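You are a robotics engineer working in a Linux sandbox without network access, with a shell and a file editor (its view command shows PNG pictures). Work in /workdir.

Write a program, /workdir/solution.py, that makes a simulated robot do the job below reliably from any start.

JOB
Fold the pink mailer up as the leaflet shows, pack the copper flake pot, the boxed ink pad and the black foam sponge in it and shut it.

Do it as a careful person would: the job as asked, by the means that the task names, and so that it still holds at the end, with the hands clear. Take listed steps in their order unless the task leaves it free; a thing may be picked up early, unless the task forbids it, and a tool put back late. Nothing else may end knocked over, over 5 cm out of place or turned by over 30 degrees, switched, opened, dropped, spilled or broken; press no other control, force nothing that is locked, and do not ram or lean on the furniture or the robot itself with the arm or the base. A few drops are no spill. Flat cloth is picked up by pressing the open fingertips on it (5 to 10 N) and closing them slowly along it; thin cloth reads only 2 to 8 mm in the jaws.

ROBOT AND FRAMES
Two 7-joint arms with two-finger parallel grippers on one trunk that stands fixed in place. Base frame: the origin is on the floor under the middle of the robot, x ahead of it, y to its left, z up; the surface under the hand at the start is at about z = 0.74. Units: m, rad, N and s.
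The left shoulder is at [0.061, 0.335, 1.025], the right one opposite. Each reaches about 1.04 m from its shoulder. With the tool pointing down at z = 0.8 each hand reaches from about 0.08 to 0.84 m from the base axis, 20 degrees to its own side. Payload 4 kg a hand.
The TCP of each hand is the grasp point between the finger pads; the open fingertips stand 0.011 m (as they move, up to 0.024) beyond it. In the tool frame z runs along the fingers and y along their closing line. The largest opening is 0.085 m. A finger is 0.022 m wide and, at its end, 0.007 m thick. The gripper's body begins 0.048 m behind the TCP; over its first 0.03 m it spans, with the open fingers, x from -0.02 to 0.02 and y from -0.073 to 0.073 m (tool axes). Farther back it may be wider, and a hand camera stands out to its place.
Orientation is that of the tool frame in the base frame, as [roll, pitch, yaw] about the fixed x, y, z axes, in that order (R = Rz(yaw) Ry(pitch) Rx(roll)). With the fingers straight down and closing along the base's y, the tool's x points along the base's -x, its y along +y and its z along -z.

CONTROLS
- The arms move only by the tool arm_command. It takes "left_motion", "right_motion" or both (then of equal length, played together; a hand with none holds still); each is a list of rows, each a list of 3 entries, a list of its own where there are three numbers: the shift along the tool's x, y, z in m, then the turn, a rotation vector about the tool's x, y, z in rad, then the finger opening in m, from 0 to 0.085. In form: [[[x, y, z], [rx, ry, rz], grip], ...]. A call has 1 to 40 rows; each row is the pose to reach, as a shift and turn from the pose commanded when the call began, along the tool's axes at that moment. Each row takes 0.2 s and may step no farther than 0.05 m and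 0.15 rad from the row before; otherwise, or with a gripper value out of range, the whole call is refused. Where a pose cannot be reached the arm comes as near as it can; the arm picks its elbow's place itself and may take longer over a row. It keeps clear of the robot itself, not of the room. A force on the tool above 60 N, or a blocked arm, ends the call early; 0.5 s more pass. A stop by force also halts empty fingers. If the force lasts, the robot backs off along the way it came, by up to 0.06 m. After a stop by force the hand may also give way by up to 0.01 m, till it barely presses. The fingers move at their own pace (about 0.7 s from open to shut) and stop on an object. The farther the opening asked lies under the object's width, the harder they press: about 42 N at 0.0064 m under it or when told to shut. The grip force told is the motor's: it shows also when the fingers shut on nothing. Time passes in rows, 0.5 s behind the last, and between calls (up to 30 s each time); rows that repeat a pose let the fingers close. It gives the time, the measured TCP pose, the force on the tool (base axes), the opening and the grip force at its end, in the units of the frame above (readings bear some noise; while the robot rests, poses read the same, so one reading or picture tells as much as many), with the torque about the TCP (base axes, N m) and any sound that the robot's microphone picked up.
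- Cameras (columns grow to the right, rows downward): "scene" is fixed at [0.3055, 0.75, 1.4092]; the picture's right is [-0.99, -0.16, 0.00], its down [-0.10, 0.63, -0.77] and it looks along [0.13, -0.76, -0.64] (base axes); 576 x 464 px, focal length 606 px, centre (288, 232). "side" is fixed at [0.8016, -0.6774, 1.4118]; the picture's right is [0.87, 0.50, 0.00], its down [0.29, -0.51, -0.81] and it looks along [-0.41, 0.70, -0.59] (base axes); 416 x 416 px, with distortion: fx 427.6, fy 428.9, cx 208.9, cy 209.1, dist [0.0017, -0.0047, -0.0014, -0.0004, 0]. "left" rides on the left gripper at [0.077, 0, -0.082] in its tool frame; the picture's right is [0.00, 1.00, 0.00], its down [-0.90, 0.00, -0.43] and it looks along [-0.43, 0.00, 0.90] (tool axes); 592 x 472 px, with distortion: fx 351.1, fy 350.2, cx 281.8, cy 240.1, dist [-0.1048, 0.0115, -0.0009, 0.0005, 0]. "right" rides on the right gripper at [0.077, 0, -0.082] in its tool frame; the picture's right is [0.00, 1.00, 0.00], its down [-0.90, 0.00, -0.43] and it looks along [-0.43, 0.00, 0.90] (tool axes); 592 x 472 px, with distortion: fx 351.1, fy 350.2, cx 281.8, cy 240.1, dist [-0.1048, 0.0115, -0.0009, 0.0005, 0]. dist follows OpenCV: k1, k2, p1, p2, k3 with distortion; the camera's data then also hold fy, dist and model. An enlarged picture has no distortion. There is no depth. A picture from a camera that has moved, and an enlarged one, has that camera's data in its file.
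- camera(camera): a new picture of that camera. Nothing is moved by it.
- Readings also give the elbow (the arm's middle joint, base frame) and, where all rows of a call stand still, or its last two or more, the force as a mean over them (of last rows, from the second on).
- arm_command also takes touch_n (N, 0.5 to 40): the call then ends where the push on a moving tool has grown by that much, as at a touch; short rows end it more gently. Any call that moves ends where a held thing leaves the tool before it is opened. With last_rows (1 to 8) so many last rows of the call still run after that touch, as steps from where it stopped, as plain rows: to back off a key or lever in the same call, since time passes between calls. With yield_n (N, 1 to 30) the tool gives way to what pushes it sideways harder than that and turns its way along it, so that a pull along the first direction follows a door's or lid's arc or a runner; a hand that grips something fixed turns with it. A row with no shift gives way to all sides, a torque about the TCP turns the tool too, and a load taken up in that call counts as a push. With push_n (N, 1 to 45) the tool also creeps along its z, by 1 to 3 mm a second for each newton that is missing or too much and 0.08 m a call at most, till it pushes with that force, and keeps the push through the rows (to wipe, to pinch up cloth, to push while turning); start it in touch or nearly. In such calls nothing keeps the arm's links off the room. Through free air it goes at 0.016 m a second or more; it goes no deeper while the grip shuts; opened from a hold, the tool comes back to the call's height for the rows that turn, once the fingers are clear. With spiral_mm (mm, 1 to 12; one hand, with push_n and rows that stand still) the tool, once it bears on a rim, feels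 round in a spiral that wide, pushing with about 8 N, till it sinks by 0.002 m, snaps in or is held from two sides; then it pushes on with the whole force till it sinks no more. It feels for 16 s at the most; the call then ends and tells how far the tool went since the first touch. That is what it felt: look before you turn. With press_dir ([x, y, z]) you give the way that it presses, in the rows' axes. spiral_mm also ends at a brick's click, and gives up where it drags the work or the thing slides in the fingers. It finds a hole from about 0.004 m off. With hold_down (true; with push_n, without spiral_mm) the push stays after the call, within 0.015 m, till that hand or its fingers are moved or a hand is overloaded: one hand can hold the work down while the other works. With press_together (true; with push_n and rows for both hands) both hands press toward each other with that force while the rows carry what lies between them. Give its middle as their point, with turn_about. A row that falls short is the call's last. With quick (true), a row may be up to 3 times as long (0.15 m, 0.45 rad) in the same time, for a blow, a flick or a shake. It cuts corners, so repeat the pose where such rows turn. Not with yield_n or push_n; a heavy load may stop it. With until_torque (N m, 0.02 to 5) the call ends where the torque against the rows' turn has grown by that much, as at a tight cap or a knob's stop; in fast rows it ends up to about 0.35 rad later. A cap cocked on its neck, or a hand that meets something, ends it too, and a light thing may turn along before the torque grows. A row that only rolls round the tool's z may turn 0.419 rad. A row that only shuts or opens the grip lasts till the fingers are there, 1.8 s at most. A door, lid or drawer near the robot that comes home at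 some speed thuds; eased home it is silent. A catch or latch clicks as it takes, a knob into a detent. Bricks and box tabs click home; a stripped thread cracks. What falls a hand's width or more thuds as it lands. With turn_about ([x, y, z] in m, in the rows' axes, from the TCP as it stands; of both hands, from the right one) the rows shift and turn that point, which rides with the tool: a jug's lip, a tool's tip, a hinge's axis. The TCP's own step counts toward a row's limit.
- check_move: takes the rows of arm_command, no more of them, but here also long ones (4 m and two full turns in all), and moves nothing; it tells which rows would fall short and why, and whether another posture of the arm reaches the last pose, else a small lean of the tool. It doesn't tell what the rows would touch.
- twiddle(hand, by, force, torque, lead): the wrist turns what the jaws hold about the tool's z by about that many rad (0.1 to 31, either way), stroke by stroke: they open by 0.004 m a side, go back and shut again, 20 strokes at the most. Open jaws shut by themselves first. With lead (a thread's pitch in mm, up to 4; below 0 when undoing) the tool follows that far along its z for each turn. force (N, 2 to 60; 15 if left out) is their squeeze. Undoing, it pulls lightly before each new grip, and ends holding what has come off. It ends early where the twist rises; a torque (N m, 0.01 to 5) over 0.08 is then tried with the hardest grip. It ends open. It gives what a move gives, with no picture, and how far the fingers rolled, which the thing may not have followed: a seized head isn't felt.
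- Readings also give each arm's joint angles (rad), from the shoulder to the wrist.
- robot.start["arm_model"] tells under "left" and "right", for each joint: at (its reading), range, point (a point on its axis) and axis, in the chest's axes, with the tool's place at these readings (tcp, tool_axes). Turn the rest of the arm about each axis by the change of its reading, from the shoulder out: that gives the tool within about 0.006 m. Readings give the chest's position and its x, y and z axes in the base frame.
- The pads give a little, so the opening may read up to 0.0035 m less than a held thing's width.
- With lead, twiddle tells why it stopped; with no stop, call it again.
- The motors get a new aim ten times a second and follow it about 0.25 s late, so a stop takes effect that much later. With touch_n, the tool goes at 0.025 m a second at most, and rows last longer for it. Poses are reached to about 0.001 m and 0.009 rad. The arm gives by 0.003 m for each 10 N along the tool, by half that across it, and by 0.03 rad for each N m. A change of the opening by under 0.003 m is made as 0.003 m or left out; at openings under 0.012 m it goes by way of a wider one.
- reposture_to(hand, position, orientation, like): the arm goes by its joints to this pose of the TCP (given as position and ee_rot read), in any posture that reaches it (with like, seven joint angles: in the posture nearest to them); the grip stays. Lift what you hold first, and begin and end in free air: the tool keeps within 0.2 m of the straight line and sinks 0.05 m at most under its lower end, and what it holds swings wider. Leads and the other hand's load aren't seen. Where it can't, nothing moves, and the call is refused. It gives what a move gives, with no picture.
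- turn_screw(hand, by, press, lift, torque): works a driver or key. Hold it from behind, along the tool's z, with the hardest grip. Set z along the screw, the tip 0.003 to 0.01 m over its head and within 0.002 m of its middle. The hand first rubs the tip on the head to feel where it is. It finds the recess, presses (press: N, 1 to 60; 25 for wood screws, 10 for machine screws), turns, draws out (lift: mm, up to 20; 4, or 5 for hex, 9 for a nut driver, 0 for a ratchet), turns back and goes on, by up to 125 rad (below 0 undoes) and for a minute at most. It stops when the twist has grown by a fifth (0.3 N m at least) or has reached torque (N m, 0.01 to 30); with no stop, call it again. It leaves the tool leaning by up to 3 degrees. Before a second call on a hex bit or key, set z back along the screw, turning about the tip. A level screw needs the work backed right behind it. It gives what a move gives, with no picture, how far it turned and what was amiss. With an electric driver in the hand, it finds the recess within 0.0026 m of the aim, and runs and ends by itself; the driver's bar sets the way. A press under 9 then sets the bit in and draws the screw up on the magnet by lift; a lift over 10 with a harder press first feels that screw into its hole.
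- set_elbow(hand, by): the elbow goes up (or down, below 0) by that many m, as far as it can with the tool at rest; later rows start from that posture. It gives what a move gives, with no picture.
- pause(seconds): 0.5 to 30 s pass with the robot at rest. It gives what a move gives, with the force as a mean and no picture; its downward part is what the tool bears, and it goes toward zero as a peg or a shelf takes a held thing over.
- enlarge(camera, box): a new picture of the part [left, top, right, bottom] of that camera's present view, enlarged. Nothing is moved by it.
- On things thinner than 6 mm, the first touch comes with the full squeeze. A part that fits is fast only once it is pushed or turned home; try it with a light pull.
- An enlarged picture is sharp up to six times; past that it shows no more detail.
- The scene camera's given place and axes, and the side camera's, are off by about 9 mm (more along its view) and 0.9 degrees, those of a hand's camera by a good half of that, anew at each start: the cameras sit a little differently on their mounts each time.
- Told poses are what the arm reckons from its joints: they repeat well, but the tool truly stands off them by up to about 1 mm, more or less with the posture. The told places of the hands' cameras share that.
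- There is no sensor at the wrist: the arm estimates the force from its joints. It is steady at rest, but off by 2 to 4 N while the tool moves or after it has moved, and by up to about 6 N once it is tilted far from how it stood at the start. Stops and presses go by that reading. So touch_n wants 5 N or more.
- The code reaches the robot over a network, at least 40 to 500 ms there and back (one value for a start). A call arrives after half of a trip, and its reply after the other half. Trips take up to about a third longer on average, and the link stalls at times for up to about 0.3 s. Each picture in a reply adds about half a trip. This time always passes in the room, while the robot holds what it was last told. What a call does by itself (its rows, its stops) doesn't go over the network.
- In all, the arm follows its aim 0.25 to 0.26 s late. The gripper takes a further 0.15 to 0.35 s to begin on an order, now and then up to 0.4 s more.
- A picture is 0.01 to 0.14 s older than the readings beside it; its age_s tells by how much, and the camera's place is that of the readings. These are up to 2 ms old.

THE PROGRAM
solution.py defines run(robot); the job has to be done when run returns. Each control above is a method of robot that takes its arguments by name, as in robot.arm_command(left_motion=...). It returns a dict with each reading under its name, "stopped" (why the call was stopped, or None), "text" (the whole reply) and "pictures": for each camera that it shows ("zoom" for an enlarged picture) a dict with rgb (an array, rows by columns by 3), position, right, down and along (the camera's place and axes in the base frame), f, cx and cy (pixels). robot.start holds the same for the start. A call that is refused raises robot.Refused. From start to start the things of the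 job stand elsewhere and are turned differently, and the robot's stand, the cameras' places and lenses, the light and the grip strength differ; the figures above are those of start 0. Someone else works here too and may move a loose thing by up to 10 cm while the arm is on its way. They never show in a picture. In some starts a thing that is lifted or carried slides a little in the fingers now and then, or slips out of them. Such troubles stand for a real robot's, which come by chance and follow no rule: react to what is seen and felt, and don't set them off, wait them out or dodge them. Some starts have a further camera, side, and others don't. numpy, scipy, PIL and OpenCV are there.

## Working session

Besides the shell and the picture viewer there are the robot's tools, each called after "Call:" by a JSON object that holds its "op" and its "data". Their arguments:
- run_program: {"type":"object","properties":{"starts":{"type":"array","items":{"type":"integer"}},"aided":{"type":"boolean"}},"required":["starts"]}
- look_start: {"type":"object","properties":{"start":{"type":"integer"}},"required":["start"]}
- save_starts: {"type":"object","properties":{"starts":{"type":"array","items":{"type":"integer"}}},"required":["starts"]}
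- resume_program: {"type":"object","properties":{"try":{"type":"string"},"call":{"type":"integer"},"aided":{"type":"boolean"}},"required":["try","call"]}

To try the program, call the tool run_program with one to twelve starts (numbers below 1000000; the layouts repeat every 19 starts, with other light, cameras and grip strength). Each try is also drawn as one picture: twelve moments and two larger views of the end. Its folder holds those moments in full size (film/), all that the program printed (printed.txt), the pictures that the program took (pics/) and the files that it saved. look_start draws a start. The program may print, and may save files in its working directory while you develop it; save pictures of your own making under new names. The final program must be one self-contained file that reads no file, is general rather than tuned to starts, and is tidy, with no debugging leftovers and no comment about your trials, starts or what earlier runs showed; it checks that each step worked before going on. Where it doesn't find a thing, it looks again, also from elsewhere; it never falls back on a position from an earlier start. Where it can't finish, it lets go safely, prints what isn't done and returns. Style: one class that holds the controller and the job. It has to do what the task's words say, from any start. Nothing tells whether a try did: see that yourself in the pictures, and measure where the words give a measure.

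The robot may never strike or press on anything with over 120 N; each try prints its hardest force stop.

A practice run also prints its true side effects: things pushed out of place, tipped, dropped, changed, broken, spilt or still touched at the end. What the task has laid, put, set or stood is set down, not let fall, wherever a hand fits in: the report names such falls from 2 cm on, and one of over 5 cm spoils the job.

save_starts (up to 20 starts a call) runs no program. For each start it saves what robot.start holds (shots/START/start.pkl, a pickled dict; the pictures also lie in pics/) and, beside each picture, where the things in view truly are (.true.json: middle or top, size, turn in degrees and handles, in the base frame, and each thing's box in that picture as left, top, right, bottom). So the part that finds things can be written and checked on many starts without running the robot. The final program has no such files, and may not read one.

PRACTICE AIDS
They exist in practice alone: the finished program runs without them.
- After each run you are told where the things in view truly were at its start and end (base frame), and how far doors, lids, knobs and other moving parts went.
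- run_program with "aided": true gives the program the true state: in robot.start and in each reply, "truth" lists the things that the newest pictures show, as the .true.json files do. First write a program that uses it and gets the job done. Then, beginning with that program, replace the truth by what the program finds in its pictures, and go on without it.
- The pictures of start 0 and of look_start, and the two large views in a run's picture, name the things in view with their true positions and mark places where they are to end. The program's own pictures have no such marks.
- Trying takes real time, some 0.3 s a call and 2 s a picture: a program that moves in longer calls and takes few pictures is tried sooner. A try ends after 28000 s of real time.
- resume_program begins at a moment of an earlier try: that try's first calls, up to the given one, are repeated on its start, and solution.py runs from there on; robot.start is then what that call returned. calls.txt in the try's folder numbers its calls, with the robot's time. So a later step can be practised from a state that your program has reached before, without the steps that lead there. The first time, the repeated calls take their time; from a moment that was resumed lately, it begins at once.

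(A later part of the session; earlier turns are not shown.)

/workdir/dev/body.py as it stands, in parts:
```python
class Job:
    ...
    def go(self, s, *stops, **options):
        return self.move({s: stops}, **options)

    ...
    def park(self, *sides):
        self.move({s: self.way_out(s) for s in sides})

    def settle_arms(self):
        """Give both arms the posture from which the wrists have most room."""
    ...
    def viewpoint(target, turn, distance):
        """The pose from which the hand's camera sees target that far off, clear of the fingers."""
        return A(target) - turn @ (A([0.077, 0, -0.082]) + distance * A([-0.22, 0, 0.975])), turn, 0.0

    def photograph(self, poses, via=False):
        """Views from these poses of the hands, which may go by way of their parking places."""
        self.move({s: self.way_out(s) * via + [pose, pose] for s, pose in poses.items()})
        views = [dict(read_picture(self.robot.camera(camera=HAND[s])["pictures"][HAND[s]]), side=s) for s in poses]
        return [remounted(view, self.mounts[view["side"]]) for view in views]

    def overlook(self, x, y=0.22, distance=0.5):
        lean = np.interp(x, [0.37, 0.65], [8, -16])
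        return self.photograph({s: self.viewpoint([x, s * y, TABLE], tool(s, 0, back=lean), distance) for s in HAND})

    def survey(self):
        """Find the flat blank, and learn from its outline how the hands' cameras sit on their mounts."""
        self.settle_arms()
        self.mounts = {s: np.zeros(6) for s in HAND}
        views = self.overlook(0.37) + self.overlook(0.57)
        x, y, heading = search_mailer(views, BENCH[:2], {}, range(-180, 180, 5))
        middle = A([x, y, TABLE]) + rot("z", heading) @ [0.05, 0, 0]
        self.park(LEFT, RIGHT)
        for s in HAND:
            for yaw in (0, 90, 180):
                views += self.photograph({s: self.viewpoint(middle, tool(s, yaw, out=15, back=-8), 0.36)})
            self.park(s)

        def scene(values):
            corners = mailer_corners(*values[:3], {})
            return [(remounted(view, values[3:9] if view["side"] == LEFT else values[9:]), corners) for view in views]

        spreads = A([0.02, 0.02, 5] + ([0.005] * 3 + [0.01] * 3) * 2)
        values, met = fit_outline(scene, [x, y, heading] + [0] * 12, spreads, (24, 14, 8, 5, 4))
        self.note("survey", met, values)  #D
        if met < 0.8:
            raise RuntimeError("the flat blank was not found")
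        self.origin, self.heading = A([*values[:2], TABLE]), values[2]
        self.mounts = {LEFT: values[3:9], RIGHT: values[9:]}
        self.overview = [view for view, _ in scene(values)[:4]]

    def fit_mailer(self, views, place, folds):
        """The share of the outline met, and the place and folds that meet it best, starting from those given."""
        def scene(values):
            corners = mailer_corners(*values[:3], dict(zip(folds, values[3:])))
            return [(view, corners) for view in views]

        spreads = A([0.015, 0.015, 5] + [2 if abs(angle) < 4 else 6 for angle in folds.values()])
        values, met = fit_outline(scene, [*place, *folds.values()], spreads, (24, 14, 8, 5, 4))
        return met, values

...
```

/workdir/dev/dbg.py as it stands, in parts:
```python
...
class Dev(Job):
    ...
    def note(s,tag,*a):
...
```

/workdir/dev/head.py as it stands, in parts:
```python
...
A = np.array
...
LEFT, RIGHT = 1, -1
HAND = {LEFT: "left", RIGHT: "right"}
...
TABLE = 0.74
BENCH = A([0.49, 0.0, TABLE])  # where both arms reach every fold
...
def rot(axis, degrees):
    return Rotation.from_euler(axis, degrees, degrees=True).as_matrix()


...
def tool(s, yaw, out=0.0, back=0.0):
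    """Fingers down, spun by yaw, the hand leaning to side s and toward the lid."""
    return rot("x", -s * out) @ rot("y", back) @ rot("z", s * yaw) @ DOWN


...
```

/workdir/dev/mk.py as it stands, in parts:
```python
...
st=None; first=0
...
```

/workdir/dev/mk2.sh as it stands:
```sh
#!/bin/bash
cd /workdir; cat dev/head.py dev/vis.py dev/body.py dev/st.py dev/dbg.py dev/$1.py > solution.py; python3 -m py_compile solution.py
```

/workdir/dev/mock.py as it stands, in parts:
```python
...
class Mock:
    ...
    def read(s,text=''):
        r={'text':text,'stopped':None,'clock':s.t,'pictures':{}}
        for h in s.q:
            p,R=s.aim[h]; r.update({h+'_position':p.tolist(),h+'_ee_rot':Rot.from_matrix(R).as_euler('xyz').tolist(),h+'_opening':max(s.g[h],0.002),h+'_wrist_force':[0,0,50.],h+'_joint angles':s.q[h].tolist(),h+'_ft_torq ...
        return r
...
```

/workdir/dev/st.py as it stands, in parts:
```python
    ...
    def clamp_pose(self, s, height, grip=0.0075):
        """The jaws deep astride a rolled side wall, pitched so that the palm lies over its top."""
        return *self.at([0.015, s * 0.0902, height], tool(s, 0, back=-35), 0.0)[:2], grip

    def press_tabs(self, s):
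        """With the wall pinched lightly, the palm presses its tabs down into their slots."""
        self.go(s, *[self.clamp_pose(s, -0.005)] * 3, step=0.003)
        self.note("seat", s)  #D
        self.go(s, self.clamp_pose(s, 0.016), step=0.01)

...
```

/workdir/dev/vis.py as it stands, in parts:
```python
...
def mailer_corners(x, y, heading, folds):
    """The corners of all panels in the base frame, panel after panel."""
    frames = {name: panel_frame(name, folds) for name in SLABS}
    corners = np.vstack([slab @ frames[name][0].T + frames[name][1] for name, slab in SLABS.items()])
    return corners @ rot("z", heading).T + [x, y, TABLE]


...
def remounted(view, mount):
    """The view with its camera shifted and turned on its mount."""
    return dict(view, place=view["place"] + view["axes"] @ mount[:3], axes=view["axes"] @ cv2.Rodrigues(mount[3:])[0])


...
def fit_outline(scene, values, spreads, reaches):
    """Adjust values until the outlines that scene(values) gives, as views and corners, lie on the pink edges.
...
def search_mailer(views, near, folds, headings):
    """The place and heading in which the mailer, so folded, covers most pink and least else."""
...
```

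Call:
{"op": "resume_program", "data": {"try": "048_start8", "call": 188, "aided": true}}

```text
start 8: the program ran to its end; ended at 905 s after 185 calls; force stops 0; side effects: none; picture: runs/055_start8/film.png
truly, at the start (base frame, m): pink mailer middle [0.376, 0.015, 0.741], turned -89.0 degrees; copper flake pot middle [0.301, 0.36, 0.756], turned 168.0 degrees; pink mailer inside top [0.38, 0.015, 0.743], turned -89.0 degrees; boxed ink pad middle [0.312, -0.302, 0.751], turned -135.0 degrees; black foam sponge middle [0.442, -0.252, 0.749]; pink mailer right inner wall middle [0.381, -0.179, 0.741], turned to 0.0 degrees (shut 90.0, open 0.0); pink mailer right back ear middle [0.466, -0.098, 0.741], turned to 0.0 degrees (shut 90.0, open 0.0); pink mailer right wall top middle [0.38, -0.145, 0.741], turned to 0.0 degrees (shut 90.0, open 0.0); pink mailer right lid wing middle [0.554, -0.086, 0.741], turned to 0.0 degrees (shut 90.0, open 0.0); pink mailer right outer wall middle [0.379, -0.11, 0.741], turned to -0.0 degrees (shut 90.0, open 0.0); pink mailer left back ear middle [0.46, 0.132, 0.741], turned to 0.0 degrees (shut 90.0, open 0.0); pink mailer left wall top middle [0.372, 0.175, 0.741], turned to 0.0 degrees (shut 90.0, open 0.0); pink mailer left outer wall middle [0.373, 0.14, 0.741], turned to -0.0 degrees (shut 90.0, open 0.0); pink mailer left inner wall middle [0.371, 0.209, 0.741], turned to 0.0 degrees (shut 90.0, open 0.0); pink mailer right front ear middle [0.292, -0.102, 0.741], turned to -0.0 degrees (shut 90.0, open 0.0); pink mailer left lid wing middle [0.548, 0.125, 0.741], turned to 0.0 degrees (shut 90.0, open 0.0)
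truly, at the end (base frame, m): pink mailer left wall top middle [0.49, 0.092, 0.805], turned to 88.4 degrees (shut 90.0, open 0.0); pink mailer right wall top middle [0.495, -0.088, 0.805], turned to 79.2 degrees (shut 90.0, open 0.0); pink mailer left outer wall middle [0.49, 0.096, 0.773], turned to 89.6 degrees (shut 90.0, open 0.0); pink mailer right outer wall middle [0.495, -0.091, 0.773], turned to 89.7 degrees (shut 90.0, open 0.0); pink mailer left inner wall middle [0.49, 0.089, 0.774], turned to 90.9 degrees (shut 90.0, open 0.0); pink mailer left lid wing middle [0.49, 0.08, 0.781], turned to 99.6 degrees (shut 90.0, open 0.0); pink mailer right inner wall middle [0.495, -0.084, 0.775], turned to 100.1 degrees (shut 90.0, open 0.0); pink mailer right lid wing middle [0.495, -0.076, 0.781], turned to 100.1 degrees (shut 90.0, open 0.0); pink mailer lid middle [0.493, 0.002, 0.804], turned to 89.2 degrees (shut 90.0, open 0.0); pink mailer tuck flap middle [0.438, 0.001, 0.776], turned to 90.4 degrees (shut 90.0, open 0.0); pink mailer front wall middle [0.435, 0.001, 0.773], turned to 89.2 degrees (shut 90.0, open 0.0)
truly, parts that move: pink mailer right inner wall turns from 90 (shut) to 0 (open) degrees: 0 at the start, 0 to 110.6 on the way, 100.1 at the end; pink mailer right back ear turns from 90 (shut) to 0 (open) degrees: 0 at the start, 0 to 106.5 on the way, 89.5 at the end; pink mailer right wall top turns from 90 (shut) to 0 (open) degrees: 0 at the start, 0 to 80.4 on the way, 79.2 at the end; pink mailer right lid wing turns from 90 (shut) to 0 (open) degrees: 0 at the start, -1.7 to 172 on the way, 100.1 at the end; pink mailer right outer wall turns from 90 (shut) to 0 (open) degrees: -0 at the start, -0 to 92.9 on the way, 89.7 at the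 end; pink mailer left back ear turns from 90 (shut) to 0 (open) degrees: 0 at the start, 0 to 90.1 on the way, 89.5 at the end; pink mailer left wall top turns from 90 (shut) to 0 (open) degrees: 0 at the start, 0 to 98.3 on the way, 88.4 at the end; pink mailer left outer wall turns from 90 (shut) to 0 (open) degrees: -0 at the start, -0 to 90.4 on the way, 89.6 at the end
l #209 t=521
   >> 221 heard: click, click
   seat #221 l[17 89 14] e[1 -1 18] F[-6 3 37] g9.6
   locate #229 met 0.99 at[497 0] -1 err[-0.1 0.4] 0.5 Lo=90 Lt=89 Li=91 Rfe=94/90 Rt=89/79 Ri=91/100
12 pack the copper flake pot #230 t=578
   locate #244 met 0.99 at[497 1] -1 err[0.1 0.5] 0.3 Lfe=94/90 Rt=89/79 Ri=91/100
   contents 681.0 ('coppe', '[28 24 19]') ('boxed', '[-172 -403 11]') ('black', '[-52 -442 9]')
13 pack the black foam sponge #248 t=624
   locate #262 met 0.99 at[497 0] -1 err[0.1 0.5] 0.4 Rt=89/79 Ri=91/100
   contents 1740.0 ('coppe', '[28 24 19]') ('boxed', '[-173 -402 11]') ('black', '[24 -31 12]')
14 pack the boxed ink pad #266 t=666
While trying to pack the boxed ink pad: the fingers missed the boxed ink pad
   locate #281 met 0.99 at[497 1] -1 err[-0.1 0.5] 0.4 Lfe=94/90 Rt=88/79 Ri=91/100
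   contents 1798.0 ('coppe', '[28 24 19]') ('boxed', '[-198 -447 11]') ('black', '[24 -31 12]')
  #288 again Lfe=90 Li=91 Lo=90 Lt=88 Rbe=90 Rfe=90 Ri=100 Ro=90 Rt=79 ('[0 -1 1]', 0, 0)
   locate #306 met 0.99 at[497 0] -1 err[-0.0 0.5] 0.4 Lfe=94/90 Rfe=94/90 Rt=88/79 Ri=91/100
   contents 3114.0 ('coppe', '[28 24 19]') ('boxed', '[-18 14 14]') ('black', '[24 -31 12]')
15 fold the tuck flap and the right wing #310 t=754
   wing #323 r[57 -44 128] e[-0 -1 0] F[0 -4 1] g7.9
  #326 wing B=90 Lbe=90 Lt=88 Rbe=90 Ri=100 Ro=90 Rt=79 Rw=172 tuck=59 ('[4 2 2]', 0, 0)
   locate #332 met 0.95 at[493 -0] -0 err[-0.8 -0.0] -0.1 lid=-1 tuck=57/59 Rfe=94/90 Rt=88/79 Ri=91/100 Rw=98/100
16 fold the left wing #333 t=809
   wing #341 l[52 44 128] e[-0 2 0] F[1 1 5] g8.4
  #344 wing Li=91 Lo=90 Lt=88 Lw=172 Rfe=90 Ri=100 Ro=90 Rt=79 Rw=100 tuck=59 ('[-0 1 2]', 1, 1)
   >> 346 stopped in row 4 (right hand): the held thing left the tool
   locate #351 met 0.98 at[492 2] 1 err[-0.9 -0.4] 0.2 Lw=102/100 Rfe=94/90 Rt=88/79 Ri=91/100
17 shut the lid #352 t=855
   lid75 #358 l[-29 30 83] e[1 0 2] F[1 -1 5] g42.0 r[-19 -98 64] e[1 0 7] F[-2 -0 16] g50.9
  #361 lid75 F=90 Lfe=90 Lt=88 Lw=100 Rfe=90 Ri=100 Ro=90 Rt=79 Rw=100 lid=70 tuck=110 ('[1 0 1]', 1, 0)
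   home #362 l[-49 30 65] e[0 0 1] F[2 -2 3] g60.0 r[-19 -98 64] e[1 0 7] F[-3 -0 16] g50.9
  #365 home F=89 Lfe=90 Lt=88 Lw=100 Rfe=90 Ri=100 Ro=90 Rt=79 Rw=100 lid=89 tuck=90 ('[-0 0 1]', 1, 0)
   >> 367 stopped in row 4 (right hand): the held thing left the tool
   locate #372 met 1.00 at[491 2] 2 err[-1.1 0.2] -0.5 lid=89 tuck=89 Lfe=94/90 Lw=95/100 Rt=88/79 Ri=91/100 Rw=95/100
The mailer is folded, packed and shut.
```

```bash
cd /workdir && cat dev/vis.py dev/dbg.py dev/mk.py
```

```text
SLABS = {name: A([[u, v, z] for z in (0, CARD) for u, v in panel[3]]) for name, panel in PANELS.items()}
SLAB_STARTS = np.cumsum([0] + [len(slab) for slab in SLABS.values()])


def mailer_corners(x, y, heading, folds):
    """The corners of all panels in the base frame, panel after panel."""
    frames = {name: panel_frame(name, folds) for name in SLABS}
    corners = np.vstack([slab @ frames[name][0].T + frames[name][1] for name, slab in SLABS.items()])
    return corners @ rot("z", heading).T + [x, y, TABLE]


def read_picture(picture):
    """A hand camera's picture, undistorted, as brightness and pinkness measured against the table's."""
    lens = A([[picture["f"], 0, picture["cx"]], [0, picture.get("fy", picture["f"]), picture["cy"]], [0, 0, 1]])
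    rgb = cv2.undistort(picture["rgb"].astype(np.float32), lens, A(picture.get("dist", np.zeros(5)), float))
    red, green, blue = np.log(cv2.GaussianBlur(rgb, (0, 0), 0.8) + 8).transpose(2, 0, 1)
    row, column = np.indices(red.shape)
    clear = (row - lens[1, 2]) / lens[1, 1] - 0.1 < 0.7 * np.maximum(np.abs(column - lens[0, 2]) / lens[0, 0] - 0.16, 0)
    light = (red + green + blue) / 3
    table = clear & (np.abs(red - green) < 0.2) & (light >= np.percentile(light[clear], 90) - 0.6)
    if not table.any():
        table = clear
    redness, yellowness, light = (layer - np.median(layer[table]) for layer in (red - green, green - blue, light))
    return {"pink": np.minimum(redness, redness - yellowness), "tint": np.hypot(redness, yellowness), "light": light,
            "clear": clear.astype(np.float32), "lens": lens, "place": A(picture["position"], float),
            "axes": np.c_[picture["right"], picture["down"], picture["along"]]}


def remounted(view, mount):
    """The view with its camera shifted and turned on its mount."""
    return dict(view, place=view["place"] + view["axes"] @ mount[:3], axes=view["axes"] @ cv2.Rodrigues(mount[3:])[0])


def project(view, points):
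    rays = (points - view["place"]) @ view["axes"]
    return rays[..., :2] / np.maximum(rays[..., 2:], 1e-3) * np.diag(view["lens"])[:2] + view["lens"][:2, 2]


def sample(view, layer, pixels):
    return cv2.remap(view[layer], pixels.astype(np.float32), None, cv2.INTER_LINEAR)


def plan(view, layer, corner, shape, cell, height=0.0):
    """A layer of the view laid out on a level plane; rows run along x from corner, columns along y."""
    grid = np.moveaxis(np.indices(shape), 0, -1) * cell + corner
    return sample(view, layer, project(view, np.dstack([grid, np.full(shape, TABLE + height)])))


def outline_points(pixels):
    """Points on the outline of the projected mailer: the two corners each lies between, how far along, its normal."""
    hulls = [first + cv2.convexHull(pixels[first:end].astype(np.float32), returnPoints=False).ravel()
             for first, end in zip(SLAB_STARTS, SLAB_STARTS[1:])]
    start, end = np.concatenate(hulls), np.concatenate([np.roll(hull, -1) for hull in hulls])
    span = pixels[end] - pixels[start]
    length = np.linalg.norm(span, axis=1) + 1e-9
    normal = span[:, ::-1] * [1, -1] / length[:, None]
    counts = np.minimum(length / 6, 60).astype(int)
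    edge = np.repeat(np.arange(len(start)), counts)
    share = np.concatenate([(np.arange(count) + 0.5) / max(count, 1) for count in counts])
    points = pixels[start[edge]] + share[:, None] * span[edge]
    free = np.ones(len(edge), bool)
    for gap in (0.3, 5):
        outside = (points + gap * normal[edge]) @ normal.T - (pixels[start] * normal).sum(1)
        free &= np.maximum.reduceat(outside, np.cumsum([0] + [len(hull) for hull in hulls[:-1]]), axis=1).min(1) > 0
    return start[edge[free]], end[edge[free]], share[free, None], normal[edge[free]]


def match_outline(view, corners, reach):
    """Pair the mailer's expected outline with the nearest pink edges, up to reach pixels away.

    Gives a function that tells how far a changed view and corners miss those edges, and how many points should have been seen.
    """
    start, end, share, normal = outline_points(project(view, corners))
    points = project(view, corners[start] + share * (corners[end] - corners[start]))
    offsets = np.arange(-reach - 3, reach + 4)
    rays = points[:, None] + offsets[:, None] * normal[:, None]
    pink, light, clear = (sample(view, layer, rays) for layer in ("pink", "light", "clear"))
    pink, usable = np.clip(pink, 0, 0.45), (clear > 0.99) & (light > -1.0)
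    inner, outer = (pink[:, :-6] + pink[:, 1:-5] + pink[:, 2:-4]) / 3, (pink[:, 4:-2] + pink[:, 5:-1] + pink[:, 6:]) / 3
    step, usable = inner - outer, usable[:, 6:] & (clear[:, :-6] > 0.99)
    merit = np.where(usable & (step > 0.14) & (outer < 0.16), step - 0.1 * np.abs(offsets[3:-3]) / reach, -1)
    row, best = np.arange(len(points)), merit[:, 1:-1].argmax(1) + 1
    before, peak, after = (step[row, best + k] for k in (-1, 0, 1))
    shift = best - reach + np.clip((after - before) / (2 * np.maximum(2 * peak - before - after, 1e-3)), -1, 1)
    found = merit[row, best] > 0

    def misses(view, moved):
        pixels = project(view, moved[start] + share * (moved[end] - moved[start]))
        return (((pixels - points) * normal).sum(1) - shift)[found]

    return misses, np.count_nonzero(usable[:, reach] | found)


def fit_outline(scene, values, spreads, reaches):
    """Adjust values until the outlines that scene(values) gives, as views and corners, lie on the pink edges.

    Gives the values and the share of the outline that was met.
    """
    guess = A(values, float)
    offsets = np.zeros(len(guess))
    for reach in reaches:
        matches = [match_outline(view, corners, reach) for view, corners in scene(guess + offsets * spreads)]
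        scale = max(0.7, reach / 5)

        def errors(offsets):
            seen = scene(guess + offsets * spreads)
            miss = np.concatenate([match[0](view, corners) for match, (view, corners) in zip(matches, seen)])
            return np.r_[0.4 * np.sign(miss) * np.sqrt(np.log1p((miss / scale) ** 2)), offsets]

        offsets = least_squares(errors, offsets, max_nfev=4).x
    values = guess + offsets * spreads
    met = sum(np.count_nonzero(np.abs(match[0](*seen)) < 2.5) for match, seen in zip(matches, scene(values)))
    return values, met / max(sum(match[1] for match in matches), 60)


def search_mailer(views, near, folds, headings):
    """The place and heading in which the mailer, so folded, covers most pink and least else."""
    cell, half, corner, shape = 0.006, 70, A([0.1, -0.5]), (130, 167)
    maps = [(np.where(plan(view, "pink", *frame) > 0.17, 1, -1) * plan(view, "clear", *frame)).astype(np.float32)
            for view in views for frame in [(corner - half * cell, np.add(shape, 2 * half), cell)]]
    best = (-np.inf,)
    for heading in headings:
        corners, scores = mailer_corners(*near, heading, folds), 0
        for view, seen in zip(views, maps):
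            rays = corners - view["place"]
            shadow = view["place"][:2] + rays[:, :2] * (TABLE - view["place"][2]) / np.minimum(rays[:, 2:], -0.05)
            cells = np.round((shadow - near) / cell + half).astype(np.int32)[:, ::-1]
            template = np.zeros((2 * half + 1,) * 2, np.float32)
            for first, end in zip(SLAB_STARTS, SLAB_STARTS[1:]):
                cv2.fillConvexPoly(template, cv2.convexHull(cells[first:end].copy()), 1.0)
            scores = scores + cv2.matchTemplate(seen, template, cv2.TM_CCORR)
        best = max(best, (scores.max(), *(corner + cell * A(np.unravel_index(scores.argmax(), shape))), heading))
    return best[1:]


def find_things(view):
    """The small things that stand free in a view: kind, middle, direction of the longer side, size."""
    cell = 0.002 * (view["place"][2] - TABLE)
    corner, shape = view["place"][:2] - 450 * cell, (900, 900)
    light, pink, tint, clear = (plan(view, layer, corner, shape, cell, 0.015) for layer in ("light", "pink", "tint", "clear"))
    card = cv2.dilate(cv2.morphologyEx((pink > 0.14).astype(np.uint8), cv2.MORPH_OPEN, np.ones((15, 15))), np.ones((9, 9))) > 0
    ground = card | ((tint < 0.2) & (light > -0.8))
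    shade = np.clip(np.exp(cv2.GaussianBlur(light, (0, 0), 0.8)) * 150, 0, 255).astype(np.uint8)
    marks = ((cv2.Canny(shade, 22, 45, L2gradient=True) > 0) | (light < -1.1)) & ~card & (cv2.erode(clear, np.ones((9, 9))) > 0.99)
    marks = cv2.morphologyEx(marks.astype(np.uint8), cv2.MORPH_CLOSE, np.ones((7, 7)))
    things = []
    for contour in cv2.findContours(marks, cv2.RETR_LIST, cv2.CHAIN_APPROX_SIMPLE)[0]:
        hull = cv2.convexHull(contour)
        middle, size, angle = cv2.minAreaRect((hull[:, 0, ::-1] * cell).astype(np.float32))
        width, length = sorted(size)
        if cv2.contourArea(contour, True) > 0 or width < 0.015 or not 0.028 < length < 0.072:
            continue
        body = cv2.fillConvexPoly(np.zeros_like(marks), hull, 1)
        around = cv2.dilate(body, np.ones((21, 21))) > body
        inside = body > 0
        if clear[around].min() < 0.99 or ground[around].mean() < 0.7 or card[inside].mean() > 0.4:
            continue
        dark = np.mean(light[inside] < -0.9)
        if dark < 0.15 and width < 0.021:
            continue
        kind = INK_PAD if dark < 0.15 else SPONGE if length > 1.45 * width else POT
        things.append({"kind": kind, "middle": corner + middle, "angle": angle + 90 * (size[1] > size[0]),
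                       "width": width, "length": length})
    return things


def free_table(views, place):
    """Whether some view shows bare table all round a place."""
    for view in views:
        light, tint, clear = (plan(view, layer, place - 0.06, (30, 30), 0.004) for layer in ("light", "tint", "clear"))
        if clear.min() > 0.99 and tint.max() < 0.18 and light.min() > -0.7 and np.ptp(light) < 0.35:
            return True
    return False


import pickle,time
from PIL import Image
SHORT={'front wall':'F','back wall':'B','lid':'lid','tuck flap':'tuck','left lid wing':'Lw','right lid wing':'Rw','left front ear':'Lfe','right front ear':'Rfe','left back ear':'Lbe','right back ear':'Rbe','left outer wall':'Lo','left wall top':'Lt','left inner wall':'Li','right outer wall':'Ro','right wall top':'Rt','right inner wall':'Ri'}
KEY={'F':'front','B':'back','lid':'lid','tuck':'tuck'}
for _S,_s in(('L',1),('R',-1)):
    for _a,_b in(('w','wing'),('fe','front ear'),('be','back ear'),('o','outer'),('t','top'),('i','inner')): KEY[_S+_a]=(_b,_s)
YEK={v:k for k,v in KEY.items()}
QUIET=('side88','side180','ear','back','picked','set','deep')
def f3(v,k=1000,d=0): return '['+' '.join('%.*f'%(d,x*k) for x in v)+']'
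class _R:
    def __init__(s,r): s._r=r; s.start=r.start; s.Refused=r.Refused; s.n=0; s.T={}; s.fresh={}; s.pics=[]; s.loud=False
    def __getattr__(s,k):
        f=getattr(s._r,k)
        def g(**kw):
            r=f(**kw); s.n+=1
            t={t['name']:t for t in r.get('truth') or []}
            if k=='camera':
                s.T.update(t); s.fresh.update(t)
                if kw['camera'] in('left','right'): p=dict(r['pictures'][kw['camera']]); p['rgb']=cv2.imencode('.png',np.ascontiguousarray(p['rgb']))[1]; s.pics.append((s.n,kw['camera'],p,t))
            elif k!='enlarge': s.fresh={}
            for l in r['text'].split('\n')*(k!='check_move' or s.loud):
                if any(w in l for w in('sound','heard','click','thud','micro','out of reach','short','keeps clear','stopped')): print('   >>',s.n,l[:130].replace('; the commanded pose is now the measured one',''))
            return r
        return g
class Dev(Job):
    def __init__(s,robot,n0=0):
        r=_R(robot); r.n=n0
        if 'left_position' not in r.start: r.start=r.pause(seconds=0.5)
        Job.__init__(s,r); s.shots=[]; s.cams={}; s.states={}; s.watch=(); s.peek=(); s.fits=[]; s.k=max(FIRST,1)-1
    def steps(s): return list(Job.steps(s))[max(FIRST,1)-1:LAST]
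    def survey(s):
        if not FIRST: Job.survey(s)
    def angles(s): return {SHORT[k[12:]]:t['now'] for k,t in s.robot.fresh.items() if 'now' in t and k[12:] in SHORT}
    def truth(s,tag='',cams=('scene','side'),size=0.2,q=(0.02,0,0.05),show=None):
        for cam in cams:
            try: c=s.robot.camera(camera=cam)['pictures'][cam]
            except s.robot.Refused: continue
            if cam==show:
                d=s.origin+s.axes@A(q)-c['position']; z=d@c['along']; x=c['cx']+c['f']*(d@c['right'])/z; y=c['cy']+c['f']*(d@c['down'])/z; w=c['f']*size/z
                H,Wd=c['rgb'].shape[:2]
                im=s.robot.enlarge(camera=cam,box=[int(max(0,x-w)),int(max(0,y-w*.8)),int(min(Wd,x+w)),int(min(H,y+w*.8))])['pictures']['zoom']['rgb']
                s.shot(im,tag)
        m=s.robot.fresh.get('pink mailer')
        print('  #%d'%s.robot.n,tag,' '.join('%s=%.0f'%kv for kv in sorted(s.angles().items()) if abs(kv[1])>1.5),(f3(s.axes.T@(A(m['centre'])-s.origin)),round((m['yaw']+270-s.heading)%360-180),m['tilt']) if m else '')
    def shot(s,im,tag):
        im=cv2.resize(np.ascontiguousarray(im),(480,384),interpolation=cv2.INTER_AREA); cv2.putText(im,tag,(5,20),0,0.7,(255,255,0),2); s.shots.append(im)
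    def where(s,h):
        p,R=s.measured(h); return s.axes.T@(p+R@A([0,0,finger_length(s.aim[h][2])])-s.origin)
    def rep(s,tag,*hs):
        print('  ',tag,'#%d'%s.robot.n,*['%s%s e%s F%s g%.1f'%(HAND[k][0],f3(s.where(k)),f3(s.axes.T@(s.measured(k)[0]-s.aim[k][0])),f3(s.axes.T@s.force(k),1),s.opening(k)*1000) for k in hs or HAND])
    def note(s,tag,*a):
        if tag in('survey','locate'):
            met,v=a[:2]; m=s.robot.fresh.get('pink mailer') or s.robot.T.get('pink mailer'); an=s.angles(); o=''
            if m: o='err%s %.1f'%(f3(v[:2]-m['centre'][:2],d=1),(v[2]-m['yaw']+90)%360-180)
            if tag=='locate':
                o+=' '+' '.join('%s=%.0f%s'%(YEK[k],x,'/%.0f'%an[YEK[k]] if abs(an.get(YEK[k],x)-x)>1.5 else '' if YEK[k] in an or not m else '?') for k,x in zip(s.folds,v[3:]) if abs(x-s.folds[k])>3 or abs(an.get(YEK[k],x)-x)>4)
                s.fits.append((s.robot.n,v,s.folds,met))
            print('  ',tag,'#%d met %.2f at%s %.0f'%(s.robot.n,met,f3(v[:2]),v[2]),o)
        elif tag=='thing':
            t=a[0]
            if not t: print('   thing none')
            else:
                T=s.robot.fresh.get(t['kind']); e=T and t['middle']-T['centre'][:2]
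                if T is None or np.abs(e).max()>0.0035: print('   thing',t['kind'][:5],f3(t['middle']),f3([t['width'],t['length']]),T and f3(e))
        elif tag=='step': s.k+=1; s.states[s.k]=s.state(); print('%d %s #%d t=%.0f'%(s.k,a[0],s.robot.n,s.reply['clock']))
        elif tag=='again': s.truth('again',show='scene')
        elif tag=='abort': s.truth('abort',show='side'); s.truth('abort',cams=('scene',),show='scene')
        elif tag=='plan': print('   plan #%d'%s.robot.n,*a)
        elif tag=='contents':
            print('   contents',a[1].sum(),*[(k[:5],f3(s.axes.T@(A(t['centre'])-s.origin))) for k,t in s.robot.fresh.items() if k in GOODS])
        else:
            if tag not in QUIET: s.rep(tag,*a)
            if tag in s.watch: s.truth(tag,show='side')
            elif tag in s.peek: s.truth(tag)
    def state(s): return dict(n=s.robot.n,packed=s.packed.copy(),floor=np.argwhere(s.floor[::5,::5]).tolist(),origin=list(s.origin),heading=float(s.heading),folds={k:float(v) for k,v in s.folds.items()},mounts={k:list(map(float,v)) for k,v in s.mounts.items()},
        goods={k:dict(t,middle=list(map(float,t['middle']))) for k,t in s.goods.items()},aim={h:(p.tolist(),R.tolist(),float(g)) for h,(p,R,g) in s.aim.items()})
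    def load(s,d):
        s.packed=d.get('packed',set())
        for i,j in d.get('floor',[]): s.floor[5*i:5*i+5,5*j:5*j+5]=1
        s.origin=A(d['origin']); s.heading=d['heading']; s.folds=d['folds']; s.mounts={k:A(v) for k,v in d['mounts'].items()}
        s.goods={k:dict(t,middle=A(t['middle'])) for k,t in d['goods'].items()}; s.aim={h:(A(p),A(R),g) for h,(p,R,g) in d['aim'].items()}
    def save(s):
        pickle.dump(s.states,open('states.pkl','wb')); pickle.dump((s.robot.pics,s.fits,s.mounts),open('pics.pkl','wb'))
        for k in range(0,len(s.shots),12):
            S=s.shots[k:k+12]; c=min(len(S),4 if len(S)>6 else 3); Wd=np.zeros((384*((len(S)+c-1)//c),480*c,3),np.uint8)
            for j,im in enumerate(S): Wd[j//c*384:j//c*384+384,j%c*480:j%c*480+480]=im
            Image.fromarray(Wd).save('sheet%d.jpg'%(k//12),quality=88)
def run(robot):
    b=Dev(robot,STATE['n'] if STATE else 0); b.watch=WATCH; b.peek=PEEK
    if STATE: b.load(STATE)
    try: b.run(); b.states[b.k+1]=b.state()
    finally: b.save()
"""mk.py [last=N] [from=RUN:STEP] [watch=a,b] [peek=a,b] [x=file]"""
import sys,pickle,py_compile,numpy as np
np.set_printoptions(legacy='1.25')
o=dict(a.split('=') for a in sys.argv[1:]); R=lambda n:open('/workdir/dev/%s.py'%n).read()
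st=None; first=0
if 'from' in o:
    r,first,*k=o['from'].split(':'); first=int(first); st=pickle.load(open('/workdir/runs/%s/states.pkl'%r,'rb'))[int(k[0]) if k else first]; print('resume',r,'call',st['n'])
cfg='STATE=%r\nFIRST=%d;LAST=%s;WATCH=%r;PEEK=%r\n'%(st,first,o.get('last',99),o.get('watch','').split(','),o.get('peek','').split(','))
open('/workdir/solution.py','w').write(R('head')+R('vis')+R('body')+R('st')+R('dbg')+cfg+(R(o['x']) if 'x' in o else '')); py_compile.compile('/workdir/solution.py',doraise=True)
```

```bash
cd /workdir && head -40 runs/055_start8/printed.txt
```

```text
10 roll the right side wall #188 t=461
   seat #200 r[17 -90 15] e[2 -0 19] F[-10 -5 37] g10.1
   >> 201 heard: click, click
   locate #208 met 0.95 at[492 -0] 0 err[-0.7 0.8] 0.5 F=91? B=88? Lfe=94/90 Rfe=94/90 Ro=90 Rt=89/79 Ri=91/100
11 roll the left side wall #209 t=521
   >> 221 heard: click, click
   seat #221 l[17 89 14] e[1 -1 18] F[-6 3 37] g9.6
   locate #229 met 0.99 at[497 0] -1 err[-0.1 0.4] 0.5 Lo=90 Lt=89 Li=91 Rfe=94/90 Rt=89/79 Ri=91/100
12 pack the copper flake pot #230 t=578
   locate #244 met 0.99 at[497 1] -1 err[0.1 0.5] 0.3 Lfe=94/90 Rt=89/79 Ri=91/100
   contents 681.0 ('coppe', '[28 24 19]') ('boxed', '[-172 -403 11]') ('black', '[-52 -442 9]')
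13 pack the black foam sponge #248 t=624
   locate #262 met 0.99 at[497 0] -1 err[0.1 0.5] 0.4 Rt=89/79 Ri=91/100
   contents 1740.0 ('coppe', '[28 24 19]') ('boxed', '[-173 -402 11]') ('black', '[24 -31 12]')
14 pack the boxed ink pad #266 t=666
While trying to pack the boxed ink pad: the fingers missed the boxed ink pad
   locate #281 met 0.99 at[497 1] -1 err[-0.1 0.5] 0.4 Lfe=94/90 Rt=88/79 Ri=91/100
   contents 1798.0 ('coppe', '[28 24 19]') ('boxed', '[-198 -447 11]') ('black', '[24 -31 12]')
  #288 again Lfe=90 Li=91 Lo=90 Lt=88 Rbe=90 Rfe=90 Ri=100 Ro=90 Rt=79 ('[0 -1 1]', 0, 0)
   locate #306 met 0.99 at[497 0] -1 err[-0.0 0.5] 0.4 Lfe=94/90 Rfe=94/90 Rt=88/79 Ri=91/100
   contents 3114.0 ('coppe', '[28 24 19]') ('boxed', '[-18 14 14]') ('black', '[24 -31 12]')
15 fold the tuck flap and the right wing #310 t=754
   wing #323 r[57 -44 128] e[-0 -1 0] F[0 -4 1] g7.9
  #326 wing B=90 Lbe=90 Lt=88 Rbe=90 Ri=100 Ro=90 Rt=79 Rw=172 tuck=59 ('[4 2 2]', 0, 0)
   locate #332 met 0.95 at[493 -0] -0 err[-0.8 -0.0] -0.1 lid=-1 tuck=57/59 Rfe=94/90 Rt=88/79 Ri=91/100 Rw=98/100
16 fold the left wing #333 t=809
   wing #341 l[52 44 128] e[-0 2 0] F[1 1 5] g8.4
  #344 wing Li=91 Lo=90 Lt=88 Lw=172 Rfe=90 Ri=100 Ro=90 Rt=79 Rw=100 tuck=59 ('[-0 1 2]', 1, 1)
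   >> 346 stopped in row 4 (right hand): the held thing left the tool
   locate #351 met 0.98 at[492 2] 1 err[-0.9 -0.4] 0.2 Lw=102/100 Rfe=94/90 Rt=88/79 Ri=91/100
17 shut the lid #352 t=855
   lid75 #358 l[-29 30 83] e[1 0 2] F[1 -1 5] g42.0 r[-19 -98 64] e[1 0 7] F[-2 -0 16] g50.9
  #361 lid75 F=90 Lfe=90 Lt=88 Lw=100 Rfe=90 Ri=100 Ro=90 Rt=79 Rw=100 lid=70 tuck=110 ('[1 0 1]', 1, 0)
   home #362 l[-49 30 65] e[0 0 1] F[2 -2 3] g60.0 r[-19 -98 64] e[1 0 7] F[-3 -0 16] g50.9
  #365 home F=89 Lfe=90 Lt=88 Lw=100 Rfe=90 Ri=100 Ro=90 Rt=79 Rw=100 lid=89 tuck=90 ('[-0 0 1]', 1, 0)
   >> 367 stopped in row 4 (right hand): the held thing left the tool
   locate #372 met 1.00 at[491 2] 2 err[-1.1 0.2] -0.5 lid=89 tuck=89 Lfe=94/90 Lw=95/100 Rt=88/79 Ri=91/100 Rw=95/100
The mailer is folded, packed and shut.
```

View /workdir/runs/055_start8/film.png

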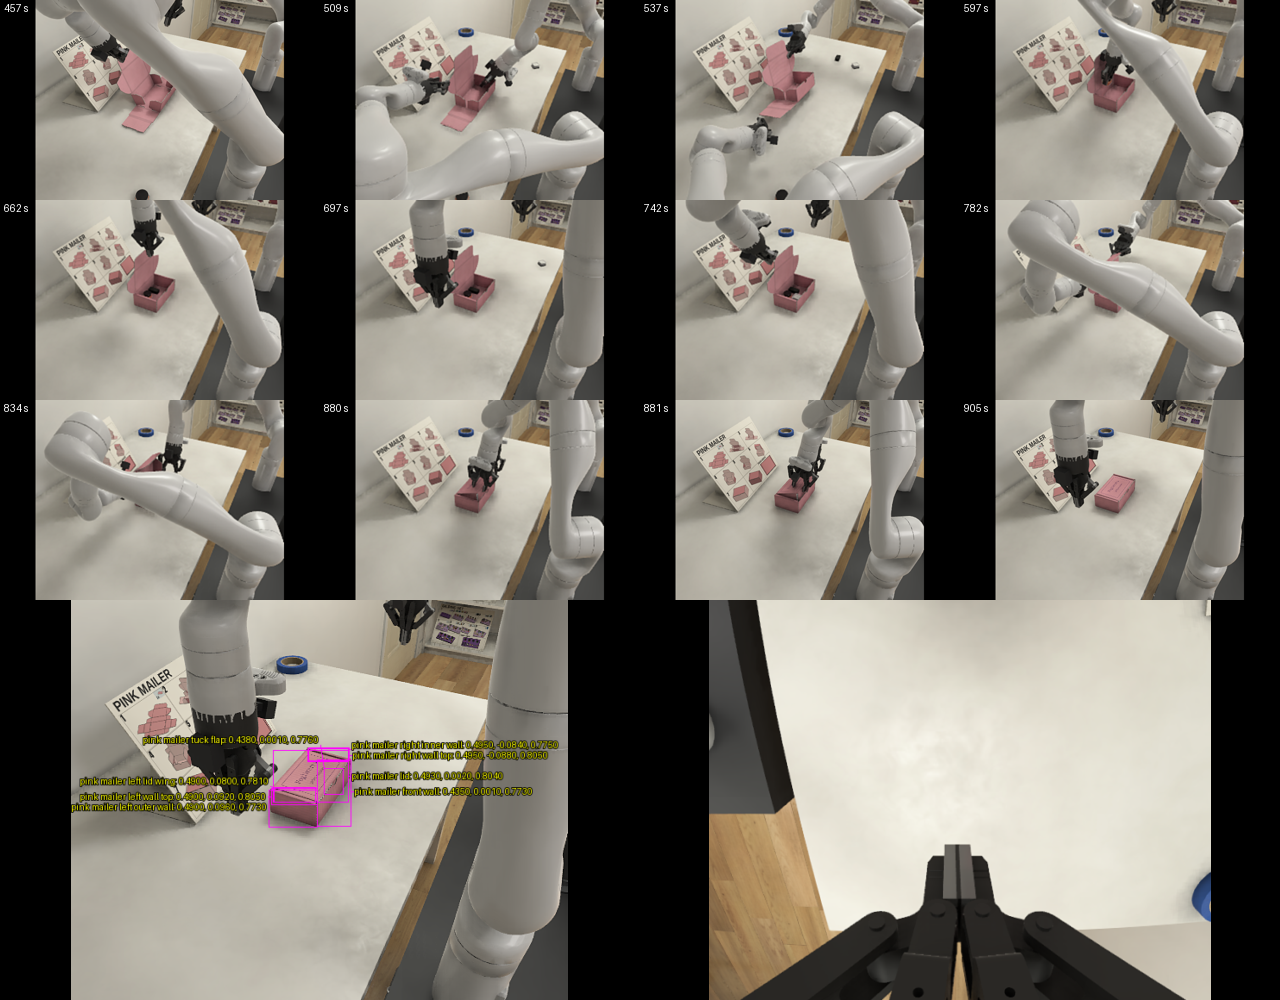

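```bash
cd /workdir && cp dev/st.py dev/st_055.py && cp dev/body.py dev/body_055.py && python3 - <<'E'
import re
p='dev/st.py'; t=open(p).read()
t=t.replace("self.go(s, *[self.clamp_pose(s, -0.005)] * 3, step=0.003)","self.go(s, *[self.clamp_pose(s, -0.005)] * 18, step=0.003)")
open(p,'w').write(t)
p='dev/body.py'; t=open(p).read()
old=t[t.index("    def survey(self):"):t.index("    def fit_mailer(")]
new='''    def measure_blank(self, rows):
        """Find the flat blank, and learn from its outline how the hands' cameras sit on their mounts."""
        self.settle_arms()
        views = [view for x in rows for view in self.overlook(x)]
        x, y, heading = search_mailer(views, BENCH[:2], {}, range(-180, 180, 5))
        middle = A([x, y, TABLE]) + rot("z", heading) @ [0.05, 0, 0]
        self.park(LEFT, RIGHT)
        for s in HAND:
            for yaw in (0, 90, 180):
                views += self.photograph({s: self.viewpoint(middle, tool(s, yaw, out=15, back=-8), 0.36)})
            self.park(s)

        def scene(values):
            corners = mailer_corners(*values[:3], {})
            return [(remounted(view, values[3:9] if view["side"] == LEFT else values[9:]), corners) for view in views]

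        spreads = A([0.02, 0.02, 5] + ([0.005] * 3 + [0.01] * 3) * 2)
        values, met = fit_outline(scene, [x, y, heading] + [0] * 12, spreads, (24, 14, 8, 5, 4))
        self.note("survey", met, values)  #D
        if met < 0.8:
            raise RuntimeError("its outline does not fit")
        self.origin, self.heading = A([*values[:2], TABLE]), (values[2] + 180) % 360 - 180
        self.mounts = {LEFT: values[3:9], RIGHT: values[9:]}
        self.overview = [view for view, _ in scene(values)[:4]]

    def survey(self):
        for rows in ((0.37, 0.57), (0.43, 0.63), (0.32, 0.5)):
            try:
                return self.measure_blank(rows)
            except self.troubles as trouble:
                print(f"While looking for the flat blank: {trouble}")
        raise RuntimeError("the flat blank was not found")

'''
t=t.replace(old,new); open(p,'w').write(t)
E
python3 dev/mk.py
```

```text
(no output)
```

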